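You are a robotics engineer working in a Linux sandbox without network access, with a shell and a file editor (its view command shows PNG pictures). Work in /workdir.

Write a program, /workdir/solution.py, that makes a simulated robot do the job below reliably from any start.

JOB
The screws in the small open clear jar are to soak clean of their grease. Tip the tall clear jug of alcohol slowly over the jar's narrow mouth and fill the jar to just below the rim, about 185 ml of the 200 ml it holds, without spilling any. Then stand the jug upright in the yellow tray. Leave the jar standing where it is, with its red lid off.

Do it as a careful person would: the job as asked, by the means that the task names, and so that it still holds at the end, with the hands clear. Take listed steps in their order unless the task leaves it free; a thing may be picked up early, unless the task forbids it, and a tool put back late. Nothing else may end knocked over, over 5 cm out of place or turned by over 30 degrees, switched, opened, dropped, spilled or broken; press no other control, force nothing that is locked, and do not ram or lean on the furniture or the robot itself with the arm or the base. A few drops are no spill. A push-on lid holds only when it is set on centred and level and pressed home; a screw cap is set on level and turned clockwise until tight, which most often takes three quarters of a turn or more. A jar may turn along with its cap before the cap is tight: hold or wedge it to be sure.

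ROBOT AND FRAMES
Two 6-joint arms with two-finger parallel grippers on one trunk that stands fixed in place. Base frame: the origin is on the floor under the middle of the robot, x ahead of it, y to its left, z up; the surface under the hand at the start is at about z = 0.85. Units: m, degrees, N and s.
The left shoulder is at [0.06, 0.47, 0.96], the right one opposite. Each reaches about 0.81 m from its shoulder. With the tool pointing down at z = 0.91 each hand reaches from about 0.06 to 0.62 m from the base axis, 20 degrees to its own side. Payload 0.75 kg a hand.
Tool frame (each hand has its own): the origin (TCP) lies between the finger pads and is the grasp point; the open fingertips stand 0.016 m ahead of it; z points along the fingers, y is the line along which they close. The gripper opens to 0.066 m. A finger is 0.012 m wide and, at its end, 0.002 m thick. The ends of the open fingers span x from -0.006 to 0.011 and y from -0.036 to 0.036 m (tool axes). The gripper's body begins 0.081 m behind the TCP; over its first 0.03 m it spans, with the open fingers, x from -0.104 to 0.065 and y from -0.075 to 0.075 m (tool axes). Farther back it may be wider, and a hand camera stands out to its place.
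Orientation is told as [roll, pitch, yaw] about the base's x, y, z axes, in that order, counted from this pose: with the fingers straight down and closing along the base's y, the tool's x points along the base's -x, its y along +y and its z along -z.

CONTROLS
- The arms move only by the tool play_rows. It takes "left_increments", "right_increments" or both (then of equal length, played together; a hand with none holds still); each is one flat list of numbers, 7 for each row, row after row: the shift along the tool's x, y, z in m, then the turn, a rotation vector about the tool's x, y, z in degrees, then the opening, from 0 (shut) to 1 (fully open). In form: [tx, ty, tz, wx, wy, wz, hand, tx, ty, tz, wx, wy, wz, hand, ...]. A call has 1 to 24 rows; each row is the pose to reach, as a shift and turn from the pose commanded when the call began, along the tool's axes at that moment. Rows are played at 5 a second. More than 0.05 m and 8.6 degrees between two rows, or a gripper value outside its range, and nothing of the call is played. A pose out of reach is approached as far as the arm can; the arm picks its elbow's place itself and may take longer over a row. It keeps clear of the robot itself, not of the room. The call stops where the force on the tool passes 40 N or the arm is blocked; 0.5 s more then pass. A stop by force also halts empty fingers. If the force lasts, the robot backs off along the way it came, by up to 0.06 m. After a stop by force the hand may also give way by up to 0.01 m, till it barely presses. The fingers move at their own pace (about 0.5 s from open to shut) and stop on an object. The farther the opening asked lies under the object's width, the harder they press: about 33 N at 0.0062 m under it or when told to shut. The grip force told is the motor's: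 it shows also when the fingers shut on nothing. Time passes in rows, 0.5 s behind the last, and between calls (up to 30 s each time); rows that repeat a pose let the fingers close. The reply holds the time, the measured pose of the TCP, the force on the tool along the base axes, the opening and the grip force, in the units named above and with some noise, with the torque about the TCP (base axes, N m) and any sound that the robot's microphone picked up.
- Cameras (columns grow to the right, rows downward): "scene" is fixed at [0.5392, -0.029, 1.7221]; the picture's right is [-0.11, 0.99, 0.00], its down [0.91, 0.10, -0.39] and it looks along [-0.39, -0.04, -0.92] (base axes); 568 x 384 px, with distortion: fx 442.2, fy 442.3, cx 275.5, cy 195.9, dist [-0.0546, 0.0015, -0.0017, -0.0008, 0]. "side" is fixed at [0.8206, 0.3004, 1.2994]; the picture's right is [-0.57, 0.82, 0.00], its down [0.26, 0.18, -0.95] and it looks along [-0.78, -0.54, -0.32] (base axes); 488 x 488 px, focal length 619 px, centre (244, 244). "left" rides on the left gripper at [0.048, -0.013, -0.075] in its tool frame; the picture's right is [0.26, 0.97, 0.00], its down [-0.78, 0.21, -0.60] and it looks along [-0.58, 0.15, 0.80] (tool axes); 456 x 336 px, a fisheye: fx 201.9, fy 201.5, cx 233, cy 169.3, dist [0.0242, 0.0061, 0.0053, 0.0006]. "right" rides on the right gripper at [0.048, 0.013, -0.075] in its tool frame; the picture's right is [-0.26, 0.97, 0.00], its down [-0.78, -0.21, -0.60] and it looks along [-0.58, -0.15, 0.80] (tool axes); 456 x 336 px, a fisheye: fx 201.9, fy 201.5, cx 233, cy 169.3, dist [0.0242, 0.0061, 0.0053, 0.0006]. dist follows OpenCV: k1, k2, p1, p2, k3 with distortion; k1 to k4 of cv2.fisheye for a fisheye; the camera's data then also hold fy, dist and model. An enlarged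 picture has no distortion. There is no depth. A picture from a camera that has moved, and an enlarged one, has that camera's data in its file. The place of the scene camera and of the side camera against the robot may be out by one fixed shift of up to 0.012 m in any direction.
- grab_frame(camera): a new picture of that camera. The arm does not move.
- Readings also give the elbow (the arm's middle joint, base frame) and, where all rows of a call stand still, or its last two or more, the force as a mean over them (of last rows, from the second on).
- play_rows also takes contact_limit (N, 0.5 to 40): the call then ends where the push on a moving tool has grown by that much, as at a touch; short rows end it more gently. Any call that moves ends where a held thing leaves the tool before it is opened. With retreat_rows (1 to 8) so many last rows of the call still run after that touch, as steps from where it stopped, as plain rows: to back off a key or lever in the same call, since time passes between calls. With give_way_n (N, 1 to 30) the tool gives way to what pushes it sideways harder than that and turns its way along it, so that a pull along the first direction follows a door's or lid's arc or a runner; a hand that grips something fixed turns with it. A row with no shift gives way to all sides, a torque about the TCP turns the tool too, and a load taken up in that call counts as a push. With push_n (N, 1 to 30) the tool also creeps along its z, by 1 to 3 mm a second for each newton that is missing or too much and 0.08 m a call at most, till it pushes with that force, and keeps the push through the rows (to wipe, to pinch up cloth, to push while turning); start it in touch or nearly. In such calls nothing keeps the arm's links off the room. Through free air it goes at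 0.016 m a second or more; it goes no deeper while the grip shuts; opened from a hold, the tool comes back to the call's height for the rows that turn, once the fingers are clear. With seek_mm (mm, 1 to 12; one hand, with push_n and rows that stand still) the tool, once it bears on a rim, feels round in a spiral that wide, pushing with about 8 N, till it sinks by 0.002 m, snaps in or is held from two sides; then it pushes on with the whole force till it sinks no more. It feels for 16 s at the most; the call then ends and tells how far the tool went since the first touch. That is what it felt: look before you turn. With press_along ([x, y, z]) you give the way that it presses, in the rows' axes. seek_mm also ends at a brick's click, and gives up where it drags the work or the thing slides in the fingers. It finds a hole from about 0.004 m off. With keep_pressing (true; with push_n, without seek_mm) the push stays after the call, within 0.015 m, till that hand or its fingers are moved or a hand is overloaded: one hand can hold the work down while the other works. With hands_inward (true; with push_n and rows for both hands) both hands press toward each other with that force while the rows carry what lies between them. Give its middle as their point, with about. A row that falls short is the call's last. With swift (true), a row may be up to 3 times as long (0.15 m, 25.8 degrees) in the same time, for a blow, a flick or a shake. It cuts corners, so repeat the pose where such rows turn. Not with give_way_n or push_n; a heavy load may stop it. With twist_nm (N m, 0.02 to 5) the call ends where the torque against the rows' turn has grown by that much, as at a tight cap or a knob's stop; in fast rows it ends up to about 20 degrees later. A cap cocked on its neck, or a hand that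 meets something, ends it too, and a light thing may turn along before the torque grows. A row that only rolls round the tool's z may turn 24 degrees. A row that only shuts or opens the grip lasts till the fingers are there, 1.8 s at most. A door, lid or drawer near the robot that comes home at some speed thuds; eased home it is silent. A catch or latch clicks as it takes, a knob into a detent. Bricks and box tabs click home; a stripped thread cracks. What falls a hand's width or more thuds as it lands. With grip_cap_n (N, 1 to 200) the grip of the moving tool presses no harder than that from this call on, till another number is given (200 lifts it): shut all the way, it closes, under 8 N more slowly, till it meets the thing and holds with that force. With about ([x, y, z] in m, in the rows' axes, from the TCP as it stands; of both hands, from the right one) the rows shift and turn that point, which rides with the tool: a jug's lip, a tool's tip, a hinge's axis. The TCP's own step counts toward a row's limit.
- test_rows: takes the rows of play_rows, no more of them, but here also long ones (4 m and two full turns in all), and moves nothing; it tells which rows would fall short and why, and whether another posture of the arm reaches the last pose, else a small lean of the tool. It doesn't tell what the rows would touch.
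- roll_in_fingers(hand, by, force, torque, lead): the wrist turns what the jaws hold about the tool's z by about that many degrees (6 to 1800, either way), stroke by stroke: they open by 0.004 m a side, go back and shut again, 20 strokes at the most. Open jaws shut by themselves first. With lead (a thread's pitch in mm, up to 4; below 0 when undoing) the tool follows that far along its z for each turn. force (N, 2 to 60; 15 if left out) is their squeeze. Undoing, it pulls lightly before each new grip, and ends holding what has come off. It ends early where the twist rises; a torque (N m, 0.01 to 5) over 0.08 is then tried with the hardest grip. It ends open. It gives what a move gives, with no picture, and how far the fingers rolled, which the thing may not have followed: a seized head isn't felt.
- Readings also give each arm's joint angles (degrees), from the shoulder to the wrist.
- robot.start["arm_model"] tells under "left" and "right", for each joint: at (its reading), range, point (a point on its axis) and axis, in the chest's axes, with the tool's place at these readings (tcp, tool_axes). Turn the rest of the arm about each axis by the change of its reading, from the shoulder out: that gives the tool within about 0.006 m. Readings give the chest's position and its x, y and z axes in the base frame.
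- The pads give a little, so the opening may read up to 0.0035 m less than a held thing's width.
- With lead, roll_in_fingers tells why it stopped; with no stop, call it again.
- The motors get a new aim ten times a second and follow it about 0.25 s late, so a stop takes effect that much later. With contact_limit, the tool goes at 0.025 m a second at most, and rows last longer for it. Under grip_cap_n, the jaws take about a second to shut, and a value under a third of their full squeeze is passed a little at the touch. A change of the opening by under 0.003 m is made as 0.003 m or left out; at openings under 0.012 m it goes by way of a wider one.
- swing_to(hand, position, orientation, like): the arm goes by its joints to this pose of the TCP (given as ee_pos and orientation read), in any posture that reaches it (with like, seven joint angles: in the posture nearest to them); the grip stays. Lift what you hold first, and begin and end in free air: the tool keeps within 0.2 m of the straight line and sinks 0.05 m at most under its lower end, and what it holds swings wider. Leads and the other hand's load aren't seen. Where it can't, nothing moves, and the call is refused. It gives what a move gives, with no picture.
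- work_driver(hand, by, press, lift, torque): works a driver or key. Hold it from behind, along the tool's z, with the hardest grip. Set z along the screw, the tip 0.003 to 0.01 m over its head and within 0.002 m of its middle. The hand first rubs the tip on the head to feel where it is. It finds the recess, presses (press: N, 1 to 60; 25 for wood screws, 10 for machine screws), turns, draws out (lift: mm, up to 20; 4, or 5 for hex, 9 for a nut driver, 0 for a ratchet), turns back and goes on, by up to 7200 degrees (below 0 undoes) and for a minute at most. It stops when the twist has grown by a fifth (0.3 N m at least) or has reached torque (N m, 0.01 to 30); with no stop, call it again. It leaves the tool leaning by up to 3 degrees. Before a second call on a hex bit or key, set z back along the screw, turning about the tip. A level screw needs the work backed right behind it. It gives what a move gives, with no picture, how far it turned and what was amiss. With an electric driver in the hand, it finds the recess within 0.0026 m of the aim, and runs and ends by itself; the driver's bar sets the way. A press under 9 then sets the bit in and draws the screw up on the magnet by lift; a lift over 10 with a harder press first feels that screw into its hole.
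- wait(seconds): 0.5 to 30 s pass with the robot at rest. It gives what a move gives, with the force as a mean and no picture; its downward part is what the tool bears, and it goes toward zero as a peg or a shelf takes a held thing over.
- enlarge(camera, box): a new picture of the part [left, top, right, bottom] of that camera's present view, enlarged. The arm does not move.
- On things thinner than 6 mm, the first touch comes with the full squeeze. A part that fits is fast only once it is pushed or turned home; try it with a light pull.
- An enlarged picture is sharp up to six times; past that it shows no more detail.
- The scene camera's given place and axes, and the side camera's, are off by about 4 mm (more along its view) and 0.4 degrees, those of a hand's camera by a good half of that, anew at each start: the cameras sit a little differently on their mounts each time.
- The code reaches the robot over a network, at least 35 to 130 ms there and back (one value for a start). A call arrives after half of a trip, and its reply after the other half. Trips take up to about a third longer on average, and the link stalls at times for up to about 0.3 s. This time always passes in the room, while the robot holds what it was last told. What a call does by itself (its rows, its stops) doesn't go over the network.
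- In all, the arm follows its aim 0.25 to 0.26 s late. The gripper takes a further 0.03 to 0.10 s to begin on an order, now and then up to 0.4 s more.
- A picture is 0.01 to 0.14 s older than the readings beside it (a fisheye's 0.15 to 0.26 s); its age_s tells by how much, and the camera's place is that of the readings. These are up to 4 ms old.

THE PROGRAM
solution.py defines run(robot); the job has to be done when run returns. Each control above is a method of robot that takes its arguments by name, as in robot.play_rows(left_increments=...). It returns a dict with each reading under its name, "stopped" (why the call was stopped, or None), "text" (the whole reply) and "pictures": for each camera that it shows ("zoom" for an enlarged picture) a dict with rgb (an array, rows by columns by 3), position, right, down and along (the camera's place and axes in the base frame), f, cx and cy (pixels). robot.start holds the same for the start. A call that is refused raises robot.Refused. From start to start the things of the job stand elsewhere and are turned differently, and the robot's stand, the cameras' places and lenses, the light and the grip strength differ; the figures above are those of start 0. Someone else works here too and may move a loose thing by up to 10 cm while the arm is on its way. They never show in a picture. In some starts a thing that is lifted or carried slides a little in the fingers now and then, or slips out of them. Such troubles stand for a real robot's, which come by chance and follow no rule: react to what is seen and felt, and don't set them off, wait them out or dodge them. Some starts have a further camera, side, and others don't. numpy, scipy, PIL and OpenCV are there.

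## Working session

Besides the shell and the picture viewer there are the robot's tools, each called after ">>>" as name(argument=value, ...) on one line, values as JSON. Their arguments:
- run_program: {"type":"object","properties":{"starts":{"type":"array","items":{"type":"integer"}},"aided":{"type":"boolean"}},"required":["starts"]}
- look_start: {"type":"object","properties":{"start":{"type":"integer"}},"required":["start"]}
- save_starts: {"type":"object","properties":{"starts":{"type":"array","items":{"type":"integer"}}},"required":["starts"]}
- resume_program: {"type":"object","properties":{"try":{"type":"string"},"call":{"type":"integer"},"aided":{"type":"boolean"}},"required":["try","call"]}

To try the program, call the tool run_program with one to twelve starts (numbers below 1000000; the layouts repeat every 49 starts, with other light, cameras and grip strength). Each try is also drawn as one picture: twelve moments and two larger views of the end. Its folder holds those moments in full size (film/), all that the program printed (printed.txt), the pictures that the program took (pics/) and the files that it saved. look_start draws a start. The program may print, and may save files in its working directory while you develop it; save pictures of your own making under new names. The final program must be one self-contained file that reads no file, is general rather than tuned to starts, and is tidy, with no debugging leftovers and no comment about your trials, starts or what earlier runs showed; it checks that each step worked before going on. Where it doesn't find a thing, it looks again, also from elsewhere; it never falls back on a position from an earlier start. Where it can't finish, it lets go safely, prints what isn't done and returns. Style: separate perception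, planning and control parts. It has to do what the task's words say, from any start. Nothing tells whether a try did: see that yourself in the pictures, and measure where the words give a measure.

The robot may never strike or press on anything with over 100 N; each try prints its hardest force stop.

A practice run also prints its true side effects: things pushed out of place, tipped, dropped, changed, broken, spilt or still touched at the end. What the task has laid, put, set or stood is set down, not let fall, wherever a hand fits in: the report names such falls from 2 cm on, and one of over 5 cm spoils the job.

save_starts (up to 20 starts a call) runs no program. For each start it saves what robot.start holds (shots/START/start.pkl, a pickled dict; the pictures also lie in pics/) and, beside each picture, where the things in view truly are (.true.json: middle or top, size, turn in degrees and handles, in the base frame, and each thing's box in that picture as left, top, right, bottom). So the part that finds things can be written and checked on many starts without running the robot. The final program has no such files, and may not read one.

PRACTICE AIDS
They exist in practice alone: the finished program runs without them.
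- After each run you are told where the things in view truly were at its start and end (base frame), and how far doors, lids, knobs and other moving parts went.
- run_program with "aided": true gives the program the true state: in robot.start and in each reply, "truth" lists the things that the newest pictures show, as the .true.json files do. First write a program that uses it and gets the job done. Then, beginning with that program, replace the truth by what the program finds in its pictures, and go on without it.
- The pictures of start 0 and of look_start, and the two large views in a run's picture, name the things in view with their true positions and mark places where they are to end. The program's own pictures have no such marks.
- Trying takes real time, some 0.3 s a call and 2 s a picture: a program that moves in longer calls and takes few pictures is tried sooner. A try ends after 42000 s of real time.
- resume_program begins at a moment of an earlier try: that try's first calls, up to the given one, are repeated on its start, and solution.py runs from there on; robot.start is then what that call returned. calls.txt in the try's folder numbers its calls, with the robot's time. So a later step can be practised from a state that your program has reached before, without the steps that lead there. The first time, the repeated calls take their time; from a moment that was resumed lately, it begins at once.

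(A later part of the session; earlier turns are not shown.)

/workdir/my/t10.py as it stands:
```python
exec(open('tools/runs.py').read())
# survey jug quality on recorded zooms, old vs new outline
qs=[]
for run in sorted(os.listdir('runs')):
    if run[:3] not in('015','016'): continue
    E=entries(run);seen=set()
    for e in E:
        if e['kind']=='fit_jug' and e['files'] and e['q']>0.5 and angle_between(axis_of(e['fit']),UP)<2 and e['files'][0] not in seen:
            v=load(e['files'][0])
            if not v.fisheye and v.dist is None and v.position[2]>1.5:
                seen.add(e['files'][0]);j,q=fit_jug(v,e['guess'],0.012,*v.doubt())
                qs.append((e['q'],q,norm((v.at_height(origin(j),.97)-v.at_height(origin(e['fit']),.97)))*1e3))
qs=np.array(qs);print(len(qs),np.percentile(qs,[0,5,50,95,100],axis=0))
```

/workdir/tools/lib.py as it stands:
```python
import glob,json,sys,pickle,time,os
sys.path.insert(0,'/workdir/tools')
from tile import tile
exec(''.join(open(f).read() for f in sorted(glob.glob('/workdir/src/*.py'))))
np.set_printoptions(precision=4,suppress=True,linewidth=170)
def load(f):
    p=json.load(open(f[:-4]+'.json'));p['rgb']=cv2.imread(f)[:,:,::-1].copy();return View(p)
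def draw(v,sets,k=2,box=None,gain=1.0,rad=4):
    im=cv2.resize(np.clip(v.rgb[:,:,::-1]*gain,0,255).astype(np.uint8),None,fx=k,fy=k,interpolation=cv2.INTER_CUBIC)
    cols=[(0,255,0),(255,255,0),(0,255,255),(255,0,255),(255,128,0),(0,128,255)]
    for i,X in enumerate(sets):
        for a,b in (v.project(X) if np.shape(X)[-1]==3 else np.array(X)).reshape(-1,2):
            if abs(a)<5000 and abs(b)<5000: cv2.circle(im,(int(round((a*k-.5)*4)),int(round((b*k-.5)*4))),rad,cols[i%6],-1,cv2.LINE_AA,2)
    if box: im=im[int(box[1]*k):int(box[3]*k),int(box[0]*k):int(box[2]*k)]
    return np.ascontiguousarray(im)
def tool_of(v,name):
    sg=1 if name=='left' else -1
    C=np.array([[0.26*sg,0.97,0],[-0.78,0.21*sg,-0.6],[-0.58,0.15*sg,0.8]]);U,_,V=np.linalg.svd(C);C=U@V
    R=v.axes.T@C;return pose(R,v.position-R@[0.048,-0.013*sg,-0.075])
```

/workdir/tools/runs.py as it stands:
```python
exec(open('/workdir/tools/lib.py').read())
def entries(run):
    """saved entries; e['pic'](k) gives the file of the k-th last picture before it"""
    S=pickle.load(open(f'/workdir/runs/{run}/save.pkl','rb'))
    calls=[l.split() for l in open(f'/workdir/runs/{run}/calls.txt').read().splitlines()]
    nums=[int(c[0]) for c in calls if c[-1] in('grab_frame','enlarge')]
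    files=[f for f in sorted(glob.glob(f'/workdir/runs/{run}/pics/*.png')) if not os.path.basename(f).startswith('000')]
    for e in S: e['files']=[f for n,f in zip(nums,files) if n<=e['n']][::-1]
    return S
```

```bash
cd /workdir; sed -i "s/and v.position\[2\]>1.5:/and v.position[2]>1.5 and norm(v.project(origin(e['guess'])-0.05*UP)-[v.width\/2,v.height\/2])<25:/" my/t10.py; python my/t10.py; python my/t8.py scene $(seq 0 38) | cut -d'|' -f2 | tr '\n' ';'; echo;  python my/t8.py side $(seq 0 38) | cut -d'|' -f2 | tr '\n' ';'
```

```text
79 [[0.587  0.5062 0.0069]
 [0.6295 0.5327 0.0344]
 [0.7587 0.7766 0.0933]
 [0.8064 0.8433 0.8338]
 [0.8185 0.86   1.2687]]
 jug [0.78] 0.16 0.14 0.22 0.24 ; jug [0.79] 0.27 0.39 0.55 0.33 ; jug 0.36 0.25 [0.60] 0.34 0.31 ; jug [0.69] 0.16 0.19 0.24 0.17 ; jug [0.77] 0.38 0.27 0.32 [0.49] ; jug [0.74] [0.74] 0.38 0.26 0.27 ; jug [0.80] [0.79] 0.49 0.26 0.29 ; jug [0.77] 0.16 0.11 0.17 0.19 ; jug [0.80] 0.29 0.21 0.19 0.19 ; jug [0.75] 0.40 [0.75] 0.51 0.37 ; jug [0.79] 0.34 0.16 0.21 0.26 ; jug [0.79] 0.50 0.52 0.30 0.32 ; jug [0.69] 0.11 0.18 0.11 0.12 ; jug [0.76] [0.75] 0.42 0.32 0.35 ; jug [0.74] 0.49 0.20 0.21 0.28 ; jug [0.79] 0.12 0.27 0.14 0.27 ; jug 0.52 [0.74] 0.45 0.36 0.29 ; jug 0.23 [0.79] 0.41 0.40 [0.79] ; jug [0.76] 0.30 0.31 0.29 0.42 ; jug [0.79] [0.79] 0.30 0.14 0.15 ; jug [0.79] [0.79] 0.35 0.32 0.32 ; jug [0.48] 0.21 0.18 0.34 0.17 ; jug [0.72] 0.12 0.12 0.12 0.11 ; jug [0.79] 0.31 0.20 0.19 0.18 ; jug [0.83] 0.17 0.17 0.27 0.17 ; jug [0.78] 0.24 0.23 0.23 0.26 ; jug [0.79] 0.16 0.14 0.40 0.13 ; jug [0.77] [0.77] 0.29 0.27 0.23 ; jug [0.82] 0.53 0.37 0.29 0.34 ; jug [0.67] 0.14 0.17 0.28 0.16 ; jug [0.79] [0.79] 0.35 0.10 0.29 ; jug [0.80] [0.80] 0.32 0.36 0.36 ; jug [0.82] 0.24 0.30 0.30 0.29 ; jug [0.78] [0.79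] 0.26 0.46 0.29 ; jug [0.48] 0.30 0.32 0.33 0.30 ; jug [0.69] 0.28 0.21 0.31 0.43 ; jug [0.50] 0.26 0.24 0.40 0.17 ; jug [0.79] 0.15 0.24 0.17 0.15 ; jug 0.24 [0.73] 0.29 0.20 0.32 ;
 jug 0.17 0.12 0.17 0.16 [0.65] ; jug 0.39 0.38 0.11 0.11 0.37 ; jug 0.39 0.30 [0.66] [0.65] 0.42 ; jug 0.32 0.43 0.31 0.44 0.09 ; jug 0.28 0.22 0.27 0.28 0.11 ; jug [0.68] [0.67] 0.35 0.22 0.26 ; jug 0.12 0.10 0.11 0.09 0.17 ; jug 0.14 0.10 [0.72] 0.32 [0.73] ; jug 0.28 0.31 0.21 0.09 0.09 ; jug 0.25 0.36 0.27 0.21 0.26 ; jug 0.30 0.26 0.30 0.10 0.10 ; jug 0.24 0.26 0.35 0.36 0.36 ; jug [0.79] 0.28 0.18 0.28 0.10 ; jug 0.13 0.08 0.11 0.20 0.12 ; jug 0.77 [0.79] [0.79] 0.34 0.36 ; jug 0.26 0.27 0.27 0.35 0.29 ; jug 0.43 0.23 0.24 0.15 0.11 ; jug 0.21 0.19 0.19 0.27 0.17 ; jug [0.79] [0.80] [0.79] 0.38 0.30 ; jug 0.44 0.18 0.24 0.26 0.22 ; jug 0.41 0.48 0.32 0.14 0.13 ; jug 0.18 0.18 0.13 0.11 0.12 ; jug 0.21 0.15 0.13 0.19 0.14 ; jug 0.29 0.33 0.07 0.10 0.12 ; jug [0.77] [0.76] [0.78] 0.30 0.10 ; jug 0.28 0.29 [0.75] 0.42 0.41 ; jug 0.40 0.14 0.14 0.18 0.20 ; jug 0.20 0.11 0.17 0.10 0.20 ; jug 0.11 0.10 0.12 0.09 0.14 ; jug 0.39 0.24 0.22 0.23 0.16 ; jug 0.35 0.18 0.35 0.19 0.14 ; jug 0.40 0.36 0.36 0.40 0.10 ; jug 0.38 0.13 0.13 0.13 0.19 ; jug [0.67] 0.32 0.23 [0.71] 0.36 ; jug 0.41 0.49 0.50 0.54 0.49 ; jug [0.74] [0.72] 0.26 0.30 0.34 ; jug 0.32 0.38 0.28 0.44 0.09 ; jug 0.16 [0.74] 0.15 0.15 [0.73] ; jug 0.10 [0.75] 0.25 0.08 [0.75] ;
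```

```bash
cd /workdir; ls; ls src; wc -l src/*; cat tools/build.sh; grep -n "def jug_curves" -A45 src/*.py | head -90
```

```text
exp
my
old
pics
runs
shots
solution.py
src
start0
tools
a_geometry.py
b_fit.py
c_bench.py
d_liquid.py
e_kinematics.py
f_plan.py
g_arm.py
h_survey.py
i_carry.py
j_pour.py
k_job.py
  171 src/a_geometry.py
  318 src/b_fit.py
  122 src/c_bench.py
   91 src/d_liquid.py
   98 src/e_kinematics.py
  367 src/f_plan.py
  137 src/g_arm.py
   65 src/h_survey.py
  199 src/i_carry.py
  230 src/j_pour.py
   98 src/k_job.py
 1896 total
#!/bin/bash
# usage: build.sh [extra files]
cd /workdir; python - "$@" <<'P'
import sys,glob
parts=[open(f).read().strip('\n') for f in sorted(glob.glob('src/*.py'))+sys.argv[1:]]
open('solution.py','w').write('\n\n\n'.join(parts)+'\n')
compile(open('solution.py').read(),'solution.py','exec')
P
src/b_fit.py:178:def jug_curves(view, jug):
src/b_fit.py-179-    """The jug's rim (from a hand, both its edges), its two sides and the outer edge of its foot.
src/b_fit.py-180-
src/b_fit.py-181-    Each curve runs so that its normal in the picture points away from the jug's wall.
src/b_fit.py-182-    """
src/b_fit.py-183-    eye, centre, axis = view.position, origin(jug), axis_of(jug)
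src/b_fit.py-184-    above = (eye - centre) @ axis
src/b_fit.py-185-    out = unit(eye - centre - above * axis)
src/b_fit.py-186-    side = np.cross(axis, out)
src/b_fit.py-187-    graze = np.arccos(np.clip((JUG_RIM_R + above * JUG_TAPER) / ((eye - centre) @ out + 1e-9), -1, 0.98))
src/b_fit.py-188-    s = spokes(axis, 48, out)
src/b_fit.py-189-    points, tangents = [centre + JUG_RIM_R * s], [np.cross(s, axis) * np.copysign(1, above)]
src/b_fit.py-190-    if view.fisheye:
src/b_fit.py-191-        points.append(centre + (JUG_RIM_R - JUG_WALL) * s)
src/b_fit.py-192-        tangents.append(-tangents[0])
src/b_fit.py-193-    depth = np.linspace(0.04, 0.96, 18)[:, None] * JUG_HEIGHT
src/b_fit.py-194-    for sign in (1, -1):
src/b_fit.py-195-        n = np.cos(graze) * out + sign * np.sin(graze) * side
src/b_fit.py-196-        points.append(centre - depth * axis + (JUG_RIM_R - depth * JUG_TAPER) * n)
src/b_fit.py-197-        tangents.append(np.tile(-sign * (axis + JUG_TAPER * n), (len(depth), 1)))
src/b_fit.py-198-    a, sign = np.linspace(-0.85, 0.85, 16)[:, None] * graze, np.copysign(1, above + JUG_HEIGHT)
src/b_fit.py-199-    n = sign * np.cos(a) * out + np.sin(a) * side
src/b_fit.py-200-    points.append(centre - (JUG_HEIGHT - 0.001) * axis + JUG_FOOT_R * n)
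src/b_fit.py-201-    tangents.append(sign * np.cross(n, axis))
src/b_fit.py-202-    return np.concatenate(points), np.concatenate(tangents)
src/b_fit.py-203-
src/b_fit.py-204-
src/b_fit.py-205-def jug_evidence(view, blur=0.7):
src/b_fit.py-206-    """Colour steps across a curve, where the side towards the jug's wall is not the black robot."""
src/b_fit.py-207-    image = np.log(cv2.GaussianBlur(view.rgb, (0, 0), blur) + 20)
src/b_fit.py-208-    tint = image - 0.6 * image.mean(-1, keepdims=True)
src/b_fit.py-209-    lit = view.lit()
src/b_fit.py-210-
src/b_fit.py-211-    def step(uv, way):
src/b_fit.py-212-        return norm(sample(tint, uv + blur * way) - sample(tint, uv - blur * way))
src/b_fit.py-213-
src/b_fit.py-214-    def evidence(uv, normals):
src/b_fit.py-215-        edge = np.maximum(step(uv, normals) - step(uv, normals[..., ::-1] * [1, -1]), 0)
src/b_fit.py-216-        return edge / (edge + 0.04) * sample(lit, uv - 1.5 * normals) * view.inside(uv, 2)
src/b_fit.py-217-    return evidence
src/b_fit.py-218-
src/b_fit.py-219-
src/b_fit.py-220-def refine_jug(view, guesses, doubt=(0.006, 0.08, 0.08)):
src/b_fit.py-221-    """The best of the fits from several guesses, and the share of the outline that it finds."""
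src/b_fit.py-222-    evidence = jug_evidence(view)
src/b_fit.py-223-    widths = np.maximum(np.array([0.002, 0.001, 0.0005]) * view.pixels_per_metre(origin(guesses[0])), 0.8)
```

```bash
cd /workdir; cat src/a_geometry.py src/b_fit.py
```

```text
"""Fill the screw jar with alcohol from the jug, then stand the jug in the yellow tray.

The jug is too wide for the gripper, so one hand pinches its wall at the rim and pours over the opposite side,
while the other hand's camera watches the lip and the level in the jar. Lengths are in metres, angles in degrees
unless noted, and poses are 4 x 4 matrices in the base frame.
"""
import time
from collections import Counter

import cv2
import numpy as np
from scipy.spatial.transform import Rotation

# ================================================================ the things

TABLE_Z = 0.85
JUG_HEIGHT, JUG_RIM_R, JUG_FOOT_R, JUG_WALL = 0.120, 0.042, 0.037, 0.002
JUG_TAPER = (JUG_RIM_R - JUG_FOOT_R) / JUG_HEIGHT
JAR_HEIGHT, JAR_BODY_R, JAR_NECK_R = 0.0825, 0.033, 0.025
RING_HEIGHT, RING_R = 0.067, 0.0265
RING_TO_MOUTH = JAR_HEIGHT - RING_HEIGHT
TRAY_HALF, TRAY_HEIGHT, TRAY_FLOOR = np.array([0.10, 0.07]), 0.030, 0.003

# ================================================================ geometry

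UP = np.array([0.0, 0.0, 1.0])


def norm(v):
    return np.linalg.norm(v, axis=-1)


def dot(a, b):
    return (a * b).sum(-1)


def unit(v):
    v = np.asarray(v, float)
    return v / (norm(v)[..., None] + 1e-12)


def heading(degrees):
    a = np.radians(degrees)
    return np.stack([np.cos(a), np.sin(a), np.zeros_like(a)], -1)


def azimuth(v):
    return np.degrees(np.arctan2(v[..., 1], v[..., 0]))


def wrapped(degrees):
    return (degrees + 180) % 360 - 180


def angle_between(a, b):
    return np.degrees(np.arccos(np.clip(dot(unit(a), unit(b)), -1, 1)))


def turn(axis, degrees):
    vectors = unit(axis) * np.radians(degrees)[..., None]
    return Rotation.from_rotvec(vectors.reshape(-1, 3)).as_matrix().reshape(vectors.shape + (3,))


def turn_onto(a, b):
    """The least rotation that takes direction a to direction b."""
    return turn(np.cross(a, b), angle_between(a, b))


def pose(R, p):
    p = np.asarray(p, float)
    T = np.zeros(np.broadcast_shapes(R.shape[:-2], p.shape[:-1]) + (4, 4))
    T[..., :3, :3], T[..., :3, 3], T[..., 3, 3] = R, p, 1
    return T


def standing(centre, axis=UP):
    return pose(turn_onto(UP, axis), centre)


def origin(T):
    return T[..., :3, 3]


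def axis_of(T):
    return T[..., :3, 2]


def shifted(T, d):
    return pose(T[..., :3, :3], origin(T) + d)


def inverse(T):
    return np.linalg.inv(T)


def apply(T, points):
    """One point or a list of points, carried by one pose or by many."""
    points = np.asarray(points, float)
    moved = np.atleast_2d(points) @ np.swapaxes(T[..., :3, :3], -1, -2) + origin(T)[..., None, :]
    return moved[..., 0, :] if points.ndim == 1 else moved


def blend(A, B, s):
    """Poses at the fractions s of the straight way from A to B."""
    s = np.asarray(s)[:, None]
    w = Rotation.from_matrix(A[:3, :3].T @ B[:3, :3]).as_rotvec()
    return pose(A[:3, :3] @ Rotation.from_rotvec(w * s).as_matrix(), (1 - s) * origin(A) + s * origin(B))


def eased(count):
    """Fractions of a way that starts and ends gently, one a step."""
    return 0.5 - 0.5 * np.cos(np.pi * np.arange(1, count + 1) / count)


def separation(A, B):
    """Distance and angle between poses."""
    cosine = ((A[..., :3, :3] * B[..., :3, :3]).sum((-1, -2)) - 1) / 2
    return norm(origin(A) - origin(B)), np.degrees(np.arccos(np.clip(cosine, -1, 1)))


def spokes(axis, count, first=(1.0, 0.1, 0.0)):
    """Unit vectors evenly spaced round an axis."""
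    a = unit(first - dot(first, axis) * axis)
    t = np.linspace(0, 2 * np.pi, count, endpoint=False)[:, None]
    return np.cos(t) * a + np.sin(t) * np.cross(axis, a)


def mesh(*ranges):
    """All combinations of values from several ranges, one a row."""
    return np.stack(np.meshgrid(*ranges, indexing="ij"), -1).reshape(-1, len(ranges))


def cylinder_points(levels, count=12):
    """Points on circles round the z axis, given as (height, radius)."""
    return np.concatenate([z * UP + r * spokes(UP, count) for z, r in levels])


JUG_POINTS = cylinder_points([(0, JUG_RIM_R), (-JUG_HEIGHT, JUG_FOOT_R)], 16)
JAR_POINTS = cylinder_points([(RING_TO_MOUTH, JAR_NECK_R), (0, 0.028), (-0.017, JAR_BODY_R), (-0.04, JAR_BODY_R),
                              (-RING_HEIGHT, JAR_BODY_R)])


def jug_pose(lip, yaw, tilt, up=UP):
    """The jug with its lip at a point, tipped by tilt towards the direction yaw. Its x axis points at the lip."""
    R = turn_onto(UP, up) @ turn(UP, yaw) @ turn([0, 1, 0], tilt)
    return pose(R, lip - JUG_RIM_R * R[..., :, 0])


def lip_of(jug, up):
    """The lowest point of the tipped jug's rim."""
    return origin(jug) + JUG_RIM_R * unit(dot(axis_of(jug), up) * axis_of(jug) - up)


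def facing(ring, jug):
    """The ring's pose, turned about its axis till x points the way the jug is tipped."""
    up = axis_of(ring)
    aside = unit(np.cross(up, axis_of(jug)))
    return pose(np.column_stack([np.cross(aside, up), aside, up]), origin(ring))


def lip_state(ring, jug):
    """How far the lip lies ahead of, beside and above the ring's centre, and the jug's tilt."""
    up = axis_of(ring)
    return np.append(apply(inverse(facing(ring, jug)), lip_of(jug, up)), angle_between(up, axis_of(jug)))


def ring_for(state, jug, up):
    """The ring's pose that puts the jug into a lip state, with its axis as near to up as that allows."""
    up = turn(np.cross(axis_of(jug), up), state[3]) @ axis_of(jug)
    ring = facing(standing(np.zeros(3), up), jug)
    return shifted(ring, lip_of(jug, up) - apply(ring, state[:3]))

# ================================================================ perception: pictures and outline fits

class View:
    """One picture with its camera model."""

    def __init__(self, picture):
        self.rgb = np.asarray(picture["rgb"], np.float32)
        self.height, self.width = self.rgb.shape[:2]
        self.position = np.asarray(picture["position"], float)
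        self.axes = unit(np.array([picture["right"], picture["down"], picture["along"]], float))
        self.f = np.array([picture["f"], picture.get("fy") or picture["f"]], float)
        self.centre = np.array([picture["cx"], picture["cy"]], float)
        self.dist = picture.get("dist")
        self.fisheye = picture.get("model") == "fisheye"

    def project(self, points):
        c = (np.asarray(points, float) - self.position) @ self.axes.T
        xy, z = c[..., :2], c[..., 2:]
        if self.fisheye:
            r = norm(xy)[..., None] + 1e-12
            a = np.arctan2(r, z)
            k, a2 = self.dist, a * a
            xy = xy / r * a * (1 + a2 * (k[0] + a2 * (k[1] + a2 * (k[2] + a2 * k[3]))))
        else:
            xy = xy / np.maximum(z, 1e-4)
            if self.dist is not None:
                k1, k2, p1, p2, k3 = self.dist
                x, y = np.moveaxis(np.clip(xy, -1.5, 1.5), -1, 0)
                r2 = x * x + y * y
                g = 1 + r2 * (k1 + r2 * (k2 + r2 * k3))
                xy = np.stack([x * g + 2 * p1 * x * y + p2 * (r2 + 2 * x * x),
                               y * g + p1 * (r2 + 2 * y * y) + 2 * p2 * x * y], -1)
        return xy * self.f + self.centre

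    def pose(self):
        return pose(Rotation.from_matrix(self.axes.T).as_matrix(), self.position)

    def doubt(self):
        """How far off a thing's distance and lean (radians) may seem: more so from a hand than from a fixed place."""
        return (0.02, 0.08) if self.fisheye else (0.0, 0.005)

    def at_height(self, point, z):
        """Where the line of sight through a point meets a height."""
        return self.position + (point - self.position) * (z - self.position[2]) / (point[2] - self.position[2])

    def pixels_per_metre(self, point):
        return float(self.f[0] / norm(point - self.position))

    def inside(self, uv, margin=1.0):
        return ((uv > margin) & (uv < np.array([self.width, self.height]) - margin)).all(-1)

    def box_around(self, point, reach):
        """The square of pixels that covers this much to each side of a point, kept inside the picture."""
        half = int(np.clip(reach * self.pixels_per_metre(point), 16, self.height // 2 - 1))
        u, v = np.clip(self.project(point), half, np.array([self.width, self.height]) - half).astype(int)
        return [int(u - half), int(v - half), int(u + half), int(v + half)]

    def channels(self, blur):
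        return np.moveaxis(cv2.GaussianBlur(self.rgb, (0, 0), blur), -1, 0)

    def redness(self):
        r, g, b = self.channels(0.6)
        return np.clip((r - g - np.maximum(g - b, 0)) / (r + g + b + 30), 0, 1)

    def tints(self):
        """How yellow and how blue each pixel is, whatever its brightness."""
        r, g, b = self.channels(0.8) + 8
        return np.dstack([(2 * g - r - b) / (r + g + b), np.log(b / r)])

    def lit(self):
        """1 where the picture shows something other than the black robot or the lens's dark border."""
        brightest = cv2.GaussianBlur(self.rgb.max(-1), (0, 0), 1.0)
        return (brightest > 0.3 * np.percentile(brightest[::4, ::4], 85)).astype(np.float32)


def sample(image, uv):
    """Image values at continuous pixel positions of any shape; zero outside."""
    flat = np.clip(uv.reshape(-1, 2) - 0.5, -9, 9999).astype(np.float32)
    count, width = len(flat), 1024
    flat = np.concatenate([flat, np.zeros((-count % width, 2), np.float32)]).reshape(-1, width, 2)
    values = cv2.remap(image, flat, None, cv2.INTER_LINEAR)
    return values.reshape((-1,) + image.shape[2:])[:count].reshape(uv.shape[:-1] + image.shape[2:])


def trace(view, points, tangents):
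    """Pixel positions and unit normals of a space curve."""
    uv = view.project(points)
    t = unit(view.project(points + 1e-4 * tangents) - uv)
    return uv, np.stack([t[..., 1], -t[..., 0]], -1)


def fit_outline(view, guess, curves, evidence, widths, doubt):
    """Pulls a thing's outline onto the picture; returns its pose and the evidence at each point of the outline.

    curves(pose) gives points and tangents, evidence(uv, normals) a number from 0 to 1 for each place. widths are
    the capture ranges in pixels, coarse to fine; doubt is that about the guess's place, lean and spin (radians).
    """
    def beside(uv, normals, offsets):
        return evidence(uv[:, None] + normals[:, None] * offsets[:, None], normals[:, None])

    x, T = np.zeros(6), guess
    prior = 1 / np.repeat(doubt, [3, 2, 1]) ** 2
    for width in np.repeat(widths, 4):
        points, tangents = curves(T)
        uv, normals = trace(view, points, tangents)
        offsets = np.linspace(-2.5, 2.5, 21) * width
        pull = beside(uv, normals, offsets) ** 2 * np.exp(-0.5 * (offsets / width) ** 2)
        miss = (pull * offsets).sum(1) / (pull.sum(1) + 1e-9)
        weight = pull.max(1) / (0.5 * width + 0.5) ** 2
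        slope = dot(view.project(points[:, None] + 1e-4 * np.eye(3)) - uv[:, None], normals[:, None]) / 1e-4
        J = np.hstack([slope, np.cross(points - origin(T), slope)])
        x += np.linalg.solve(J.T * weight @ J + np.diag(prior), 1.3 * J.T @ (weight * miss) - prior * x)
        T = pose(cv2.Rodrigues(x[3:])[0] @ guess[:3, :3], origin(guess) + x[:3])
    return T, beside(*trace(view, *curves(T)), np.array([-0.7, 0, 0.7]) * widths[-1]).max(1)


def placed_scores(view, placed, tangents, evidence):
    """The mean evidence for each of many placings of one curve."""
    return np.concatenate([evidence(*trace(view, part, tangents)).mean(1)
                           for part in np.array_split(placed, 1 + len(placed) // 2000)])


def distinct_best(scores, places, count, apart):
    """Indices of the highest scores whose places lie apart."""
    scores, found = scores.ravel().copy(), []
    for _ in range(count):
        found.append(int(scores.argmax()))
        scores[norm(places - places[found[-1]]) <= apart] = -np.inf
    return found


def sight_grid(view, point, across, along, step):
    """Shifts of a point, finely spaced across the line of sight and coarsely along it."""
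    sight = unit(point - view.position)
    s = np.arange(-int(across / step), int(across / step) + 1) * step
    grid = mesh(s, s, np.arange(-int(along / step / 4), int(along / step / 4) + 1) * step * 4)
    return grid[norm(grid[:, :2]) <= across] @ np.array([*spokes(sight, 4, view.axes[0])[:2], sight])


# ================================================================ perception: the jar, by the red ring on its neck

def ring_curve(ring):
    s = spokes(axis_of(ring), 72)
    return origin(ring) + RING_R * s, np.cross(axis_of(ring), s)


def ring_evidence(view, scale, blur=0.0):
    """By how much a thin line is redder than both its sides."""
    red = cv2.GaussianBlur(view.redness(), (0, 0), max(blur, 0.1))
    half = max(0.0035 * scale, 2.0) + blur

    def evidence(uv, normals):
        sides = np.maximum(sample(red, uv + half * normals), sample(red, uv - half * normals))
        return np.tanh(np.maximum(sample(red, uv) - sides, 0) / 0.08)
    return evidence


def fit_ring(view, guess, across=0.0, along=0.0, lean=0.003):
    """The ring's pose near a guess, and the share of the ring that is seen."""
    if across:
        step = max(0.002, across / 22)
        scale = view.pixels_per_metre(origin(guess))
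        points, tangents = ring_curve(guess)
        shifts = sight_grid(view, origin(guess), across, along, step)
        scores = placed_scores(view, points[::2] + shifts[:, None], tangents[::2],
                               ring_evidence(view, scale, 0.4 * step * scale))
        guess = shifted(guess, shifts[scores.argmax()])
    scale = view.pixels_per_metre(origin(guess))
    widths = np.maximum(np.array([0.003, 0.002, 0.0015]) * scale, 1.0)
    ring, seen = fit_outline(view, guess, ring_curve, ring_evidence(view, scale), widths,
                             (max(along, 0.01), lean, lean))
    return ring, float((seen > 0.4).mean())


# ================================================================ perception: the jug, by its outline

def jug_curves(view, jug):
    """The jug's rim (from a hand, both its edges), its two sides and the outer edge of its foot.

    Each curve runs so that its normal in the picture points away from the jug's wall.
    """
    eye, centre, axis = view.position, origin(jug), axis_of(jug)
    above = (eye - centre) @ axis
    out = unit(eye - centre - above * axis)
    side = np.cross(axis, out)
    graze = np.arccos(np.clip((JUG_RIM_R + above * JUG_TAPER) / ((eye - centre) @ out + 1e-9), -1, 0.98))
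    s = spokes(axis, 48, out)
    points, tangents = [centre + JUG_RIM_R * s], [np.cross(s, axis) * np.copysign(1, above)]
    if view.fisheye:
        points.append(centre + (JUG_RIM_R - JUG_WALL) * s)
        tangents.append(-tangents[0])
    depth = np.linspace(0.04, 0.96, 18)[:, None] * JUG_HEIGHT
    for sign in (1, -1):
        n = np.cos(graze) * out + sign * np.sin(graze) * side
        points.append(centre - depth * axis + (JUG_RIM_R - depth * JUG_TAPER) * n)
        tangents.append(np.tile(-sign * (axis + JUG_TAPER * n), (len(depth), 1)))
    a, sign = np.linspace(-0.85, 0.85, 16)[:, None] * graze, np.copysign(1, above + JUG_HEIGHT)
    n = sign * np.cos(a) * out + np.sin(a) * side
    points.append(centre - (JUG_HEIGHT - 0.001) * axis + JUG_FOOT_R * n)
    tangents.append(sign * np.cross(n, axis))
    return np.concatenate(points), np.concatenate(tangents)


def jug_evidence(view, blur=0.7):
    """Colour steps across a curve, where the side towards the jug's wall is not the black robot."""
    image = np.log(cv2.GaussianBlur(view.rgb, (0, 0), blur) + 20)
    tint = image - 0.6 * image.mean(-1, keepdims=True)
    lit = view.lit()

    def step(uv, way):
        return norm(sample(tint, uv + blur * way) - sample(tint, uv - blur * way))

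    def evidence(uv, normals):
        edge = np.maximum(step(uv, normals) - step(uv, normals[..., ::-1] * [1, -1]), 0)
        return edge / (edge + 0.04) * sample(lit, uv - 1.5 * normals) * view.inside(uv, 2)
    return evidence


def refine_jug(view, guesses, doubt=(0.006, 0.08, 0.08)):
    """The best of the fits from several guesses, and the share of the outline that it finds."""
    evidence = jug_evidence(view)
    widths = np.maximum(np.array([0.002, 0.001, 0.0005]) * view.pixels_per_metre(origin(guesses[0])), 0.8)
    fits = [fit_outline(view, guess, lambda T: jug_curves(view, T), evidence, widths, doubt)
            for guess in guesses]
    jug, seen = max(fits, key=lambda fit: fit[1].mean())
    return jug, float(seen.mean())


def search_jug(view, guesses, shifts, step, doubt):
    """The best fit near any of some poses, each tried at shifts that lie a step apart; and the fit's quality."""
    coarse = jug_evidence(view, max(0.7, 0.5 * step * view.pixels_per_metre(origin(guesses[0]))))
    found = []
    for guess in guesses:
        points, tangents = jug_curves(view, guess)
        scores = placed_scores(view, points[::2] + shifts[:, None], tangents[::2], coarse)
        found += [(scores[i], shifted(guess, shifts[i])) for i in distinct_best(scores, shifts, 4, 0.005)]
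    return refine_jug(view, [jug for _, jug in sorted(found, key=lambda item: -item[0])[:16]], doubt)


def fit_jug(view, guess, across, along, lean):
    """The jug's pose (origin in the middle of its rim) within some distance of a guess, and the fit's quality."""
    step = max(0.0015, across / 16)
    return search_jug(view, [guess], sight_grid(view, origin(guess), across, along, step), step,
                      (max(along, 0.01), lean, lean))


def search_held_jug(view, jug, pinch):
    """The held jug after it may have turned about the pinch or slid along its own axis."""
    angles = np.linspace(-9, 9, 7)
    moves = mesh(angles, angles, angles[::2], np.arange(0, 37, 4.0))
    turns = Rotation.from_rotvec(moves[:, :3] @ jug[:3, :3].T, degrees=True).as_matrix()
    changes = pose(turns, pinch - turns @ pinch - turns @ axis_of(jug) * moves[:, 3:] / 1000)
    points, tangents = jug_curves(view, jug)
    scores = placed_scores(view, apply(changes, points[::2]), tangents[::2], jug_evidence(view, 2.0))
    return refine_jug(view, [jug, *(changes[distinct_best(scores, moves, 5, 6.1)] @ jug)])


# ================================================================ perception: the lip over the jar

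LIP_STEP = 0.002


def consensus(values, doubts):
    """The weighted mean of the measurements that agree best, and which of them those are."""
    values, doubts = np.array(values), np.array(doubts)
    trials = np.linspace(values.min(), values.max(), 60)[:, None]
    likeliest = trials[(np.exp(-0.5 * ((trials - values) / doubts) ** 2) / doubts).sum(1).argmax()]
    agree = np.abs(values - likeliest) < 2.5 * doubts
    return float(np.average(values, weights=agree / doubts ** 2)), agree


def swivelled(jug, up, yaws, tilts):
    """The tipped jug, turned about its lip by each of some yaws and tilts."""
    yaw, tilt = mesh(yaws, tilts).T
    lip, turns = lip_of(jug, up), turn(up, yaw) @ turn(np.cross(up, axis_of(jug)), tilt)
    return pose(turns, lip - turns @ lip) @ jug


class Sighting:
    """The lip's state in a picture from the side, which shows all of it well but the sideways offset.

    That offset lies along the camera's line of sight, and other cameras are asked for it.
    """

    def __init__(self, view, ring, guess, reach):
        guesses = swivelled(guess, axis_of(ring), np.linspace(-10, 10, 5), [-2.0, 2.0])
        jug, self.quality = search_jug(view, guesses, sight_grid(view, origin(guess), reach, 0.012, LIP_STEP),
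                                       LIP_STEP, (0.01, 0.05, 0.05))
        self.state = lip_state(ring, jug)
        eye = np.append(apply(inverse(facing(ring, jug)), view.position), 0)
        self.way = eye / eye[1]

    def at(self, beside):
        """The state on the line of sight that has this sideways offset."""
        return self.state + (beside - self.state[1]) * self.way

    def from_hand(self, view, jug, up):
        """The offset at which the pouring hand's camera shows the far part of the ring, or None."""
        offsets = np.arange(-0.03, 0.03, 0.0005)
        ring = ring_for(self.at(0.0), jug, up)
        points, tangents = ring_curve(ring)
        scale = view.pixels_per_metre(origin(ring))
        scores = placed_scores(view, points - offsets[:, None, None] * (ring[:3, :3] @ self.way[:3]), tangents,
                               ring_evidence(view, scale, 0.001 * scale))
        best = offsets[scores.argmax()]
        return best if scores.max() > 0.14 and abs(best) < 0.028 else None

    def from_above(self, view, jar, yaw, beside, reach):
        """The offset and tilt in the scene camera, against where that last saw the jar, with the fit's quality."""
        ring, state = pose(turn(UP, yaw), jar), self.at(beside)
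        guesses = swivelled(jug_pose(apply(ring, state[:3]), yaw, state[3]), UP, [-5.0, 0.0, 5.0], [0.0])
        shifts = mesh(np.arange(-reach, reach, LIP_STEP), np.arange(-2, 3) * LIP_STEP) @ [self.way[:3], [1, 0, 0]]
        jug, quality = search_jug(view, guesses, shifts @ ring[:3, :3].T, LIP_STEP, (0.01, 0.03, 0.03))
        for _ in range(2):
            lip = apply(inverse(facing(ring, jug)), view.at_height(lip_of(jug, UP), jar[2] + state[2]))
            state = self.at(lip[1])
        return lip[1], angle_between(UP, axis_of(jug)), quality * (abs(lip[0] - state[0]) < 0.007)
```

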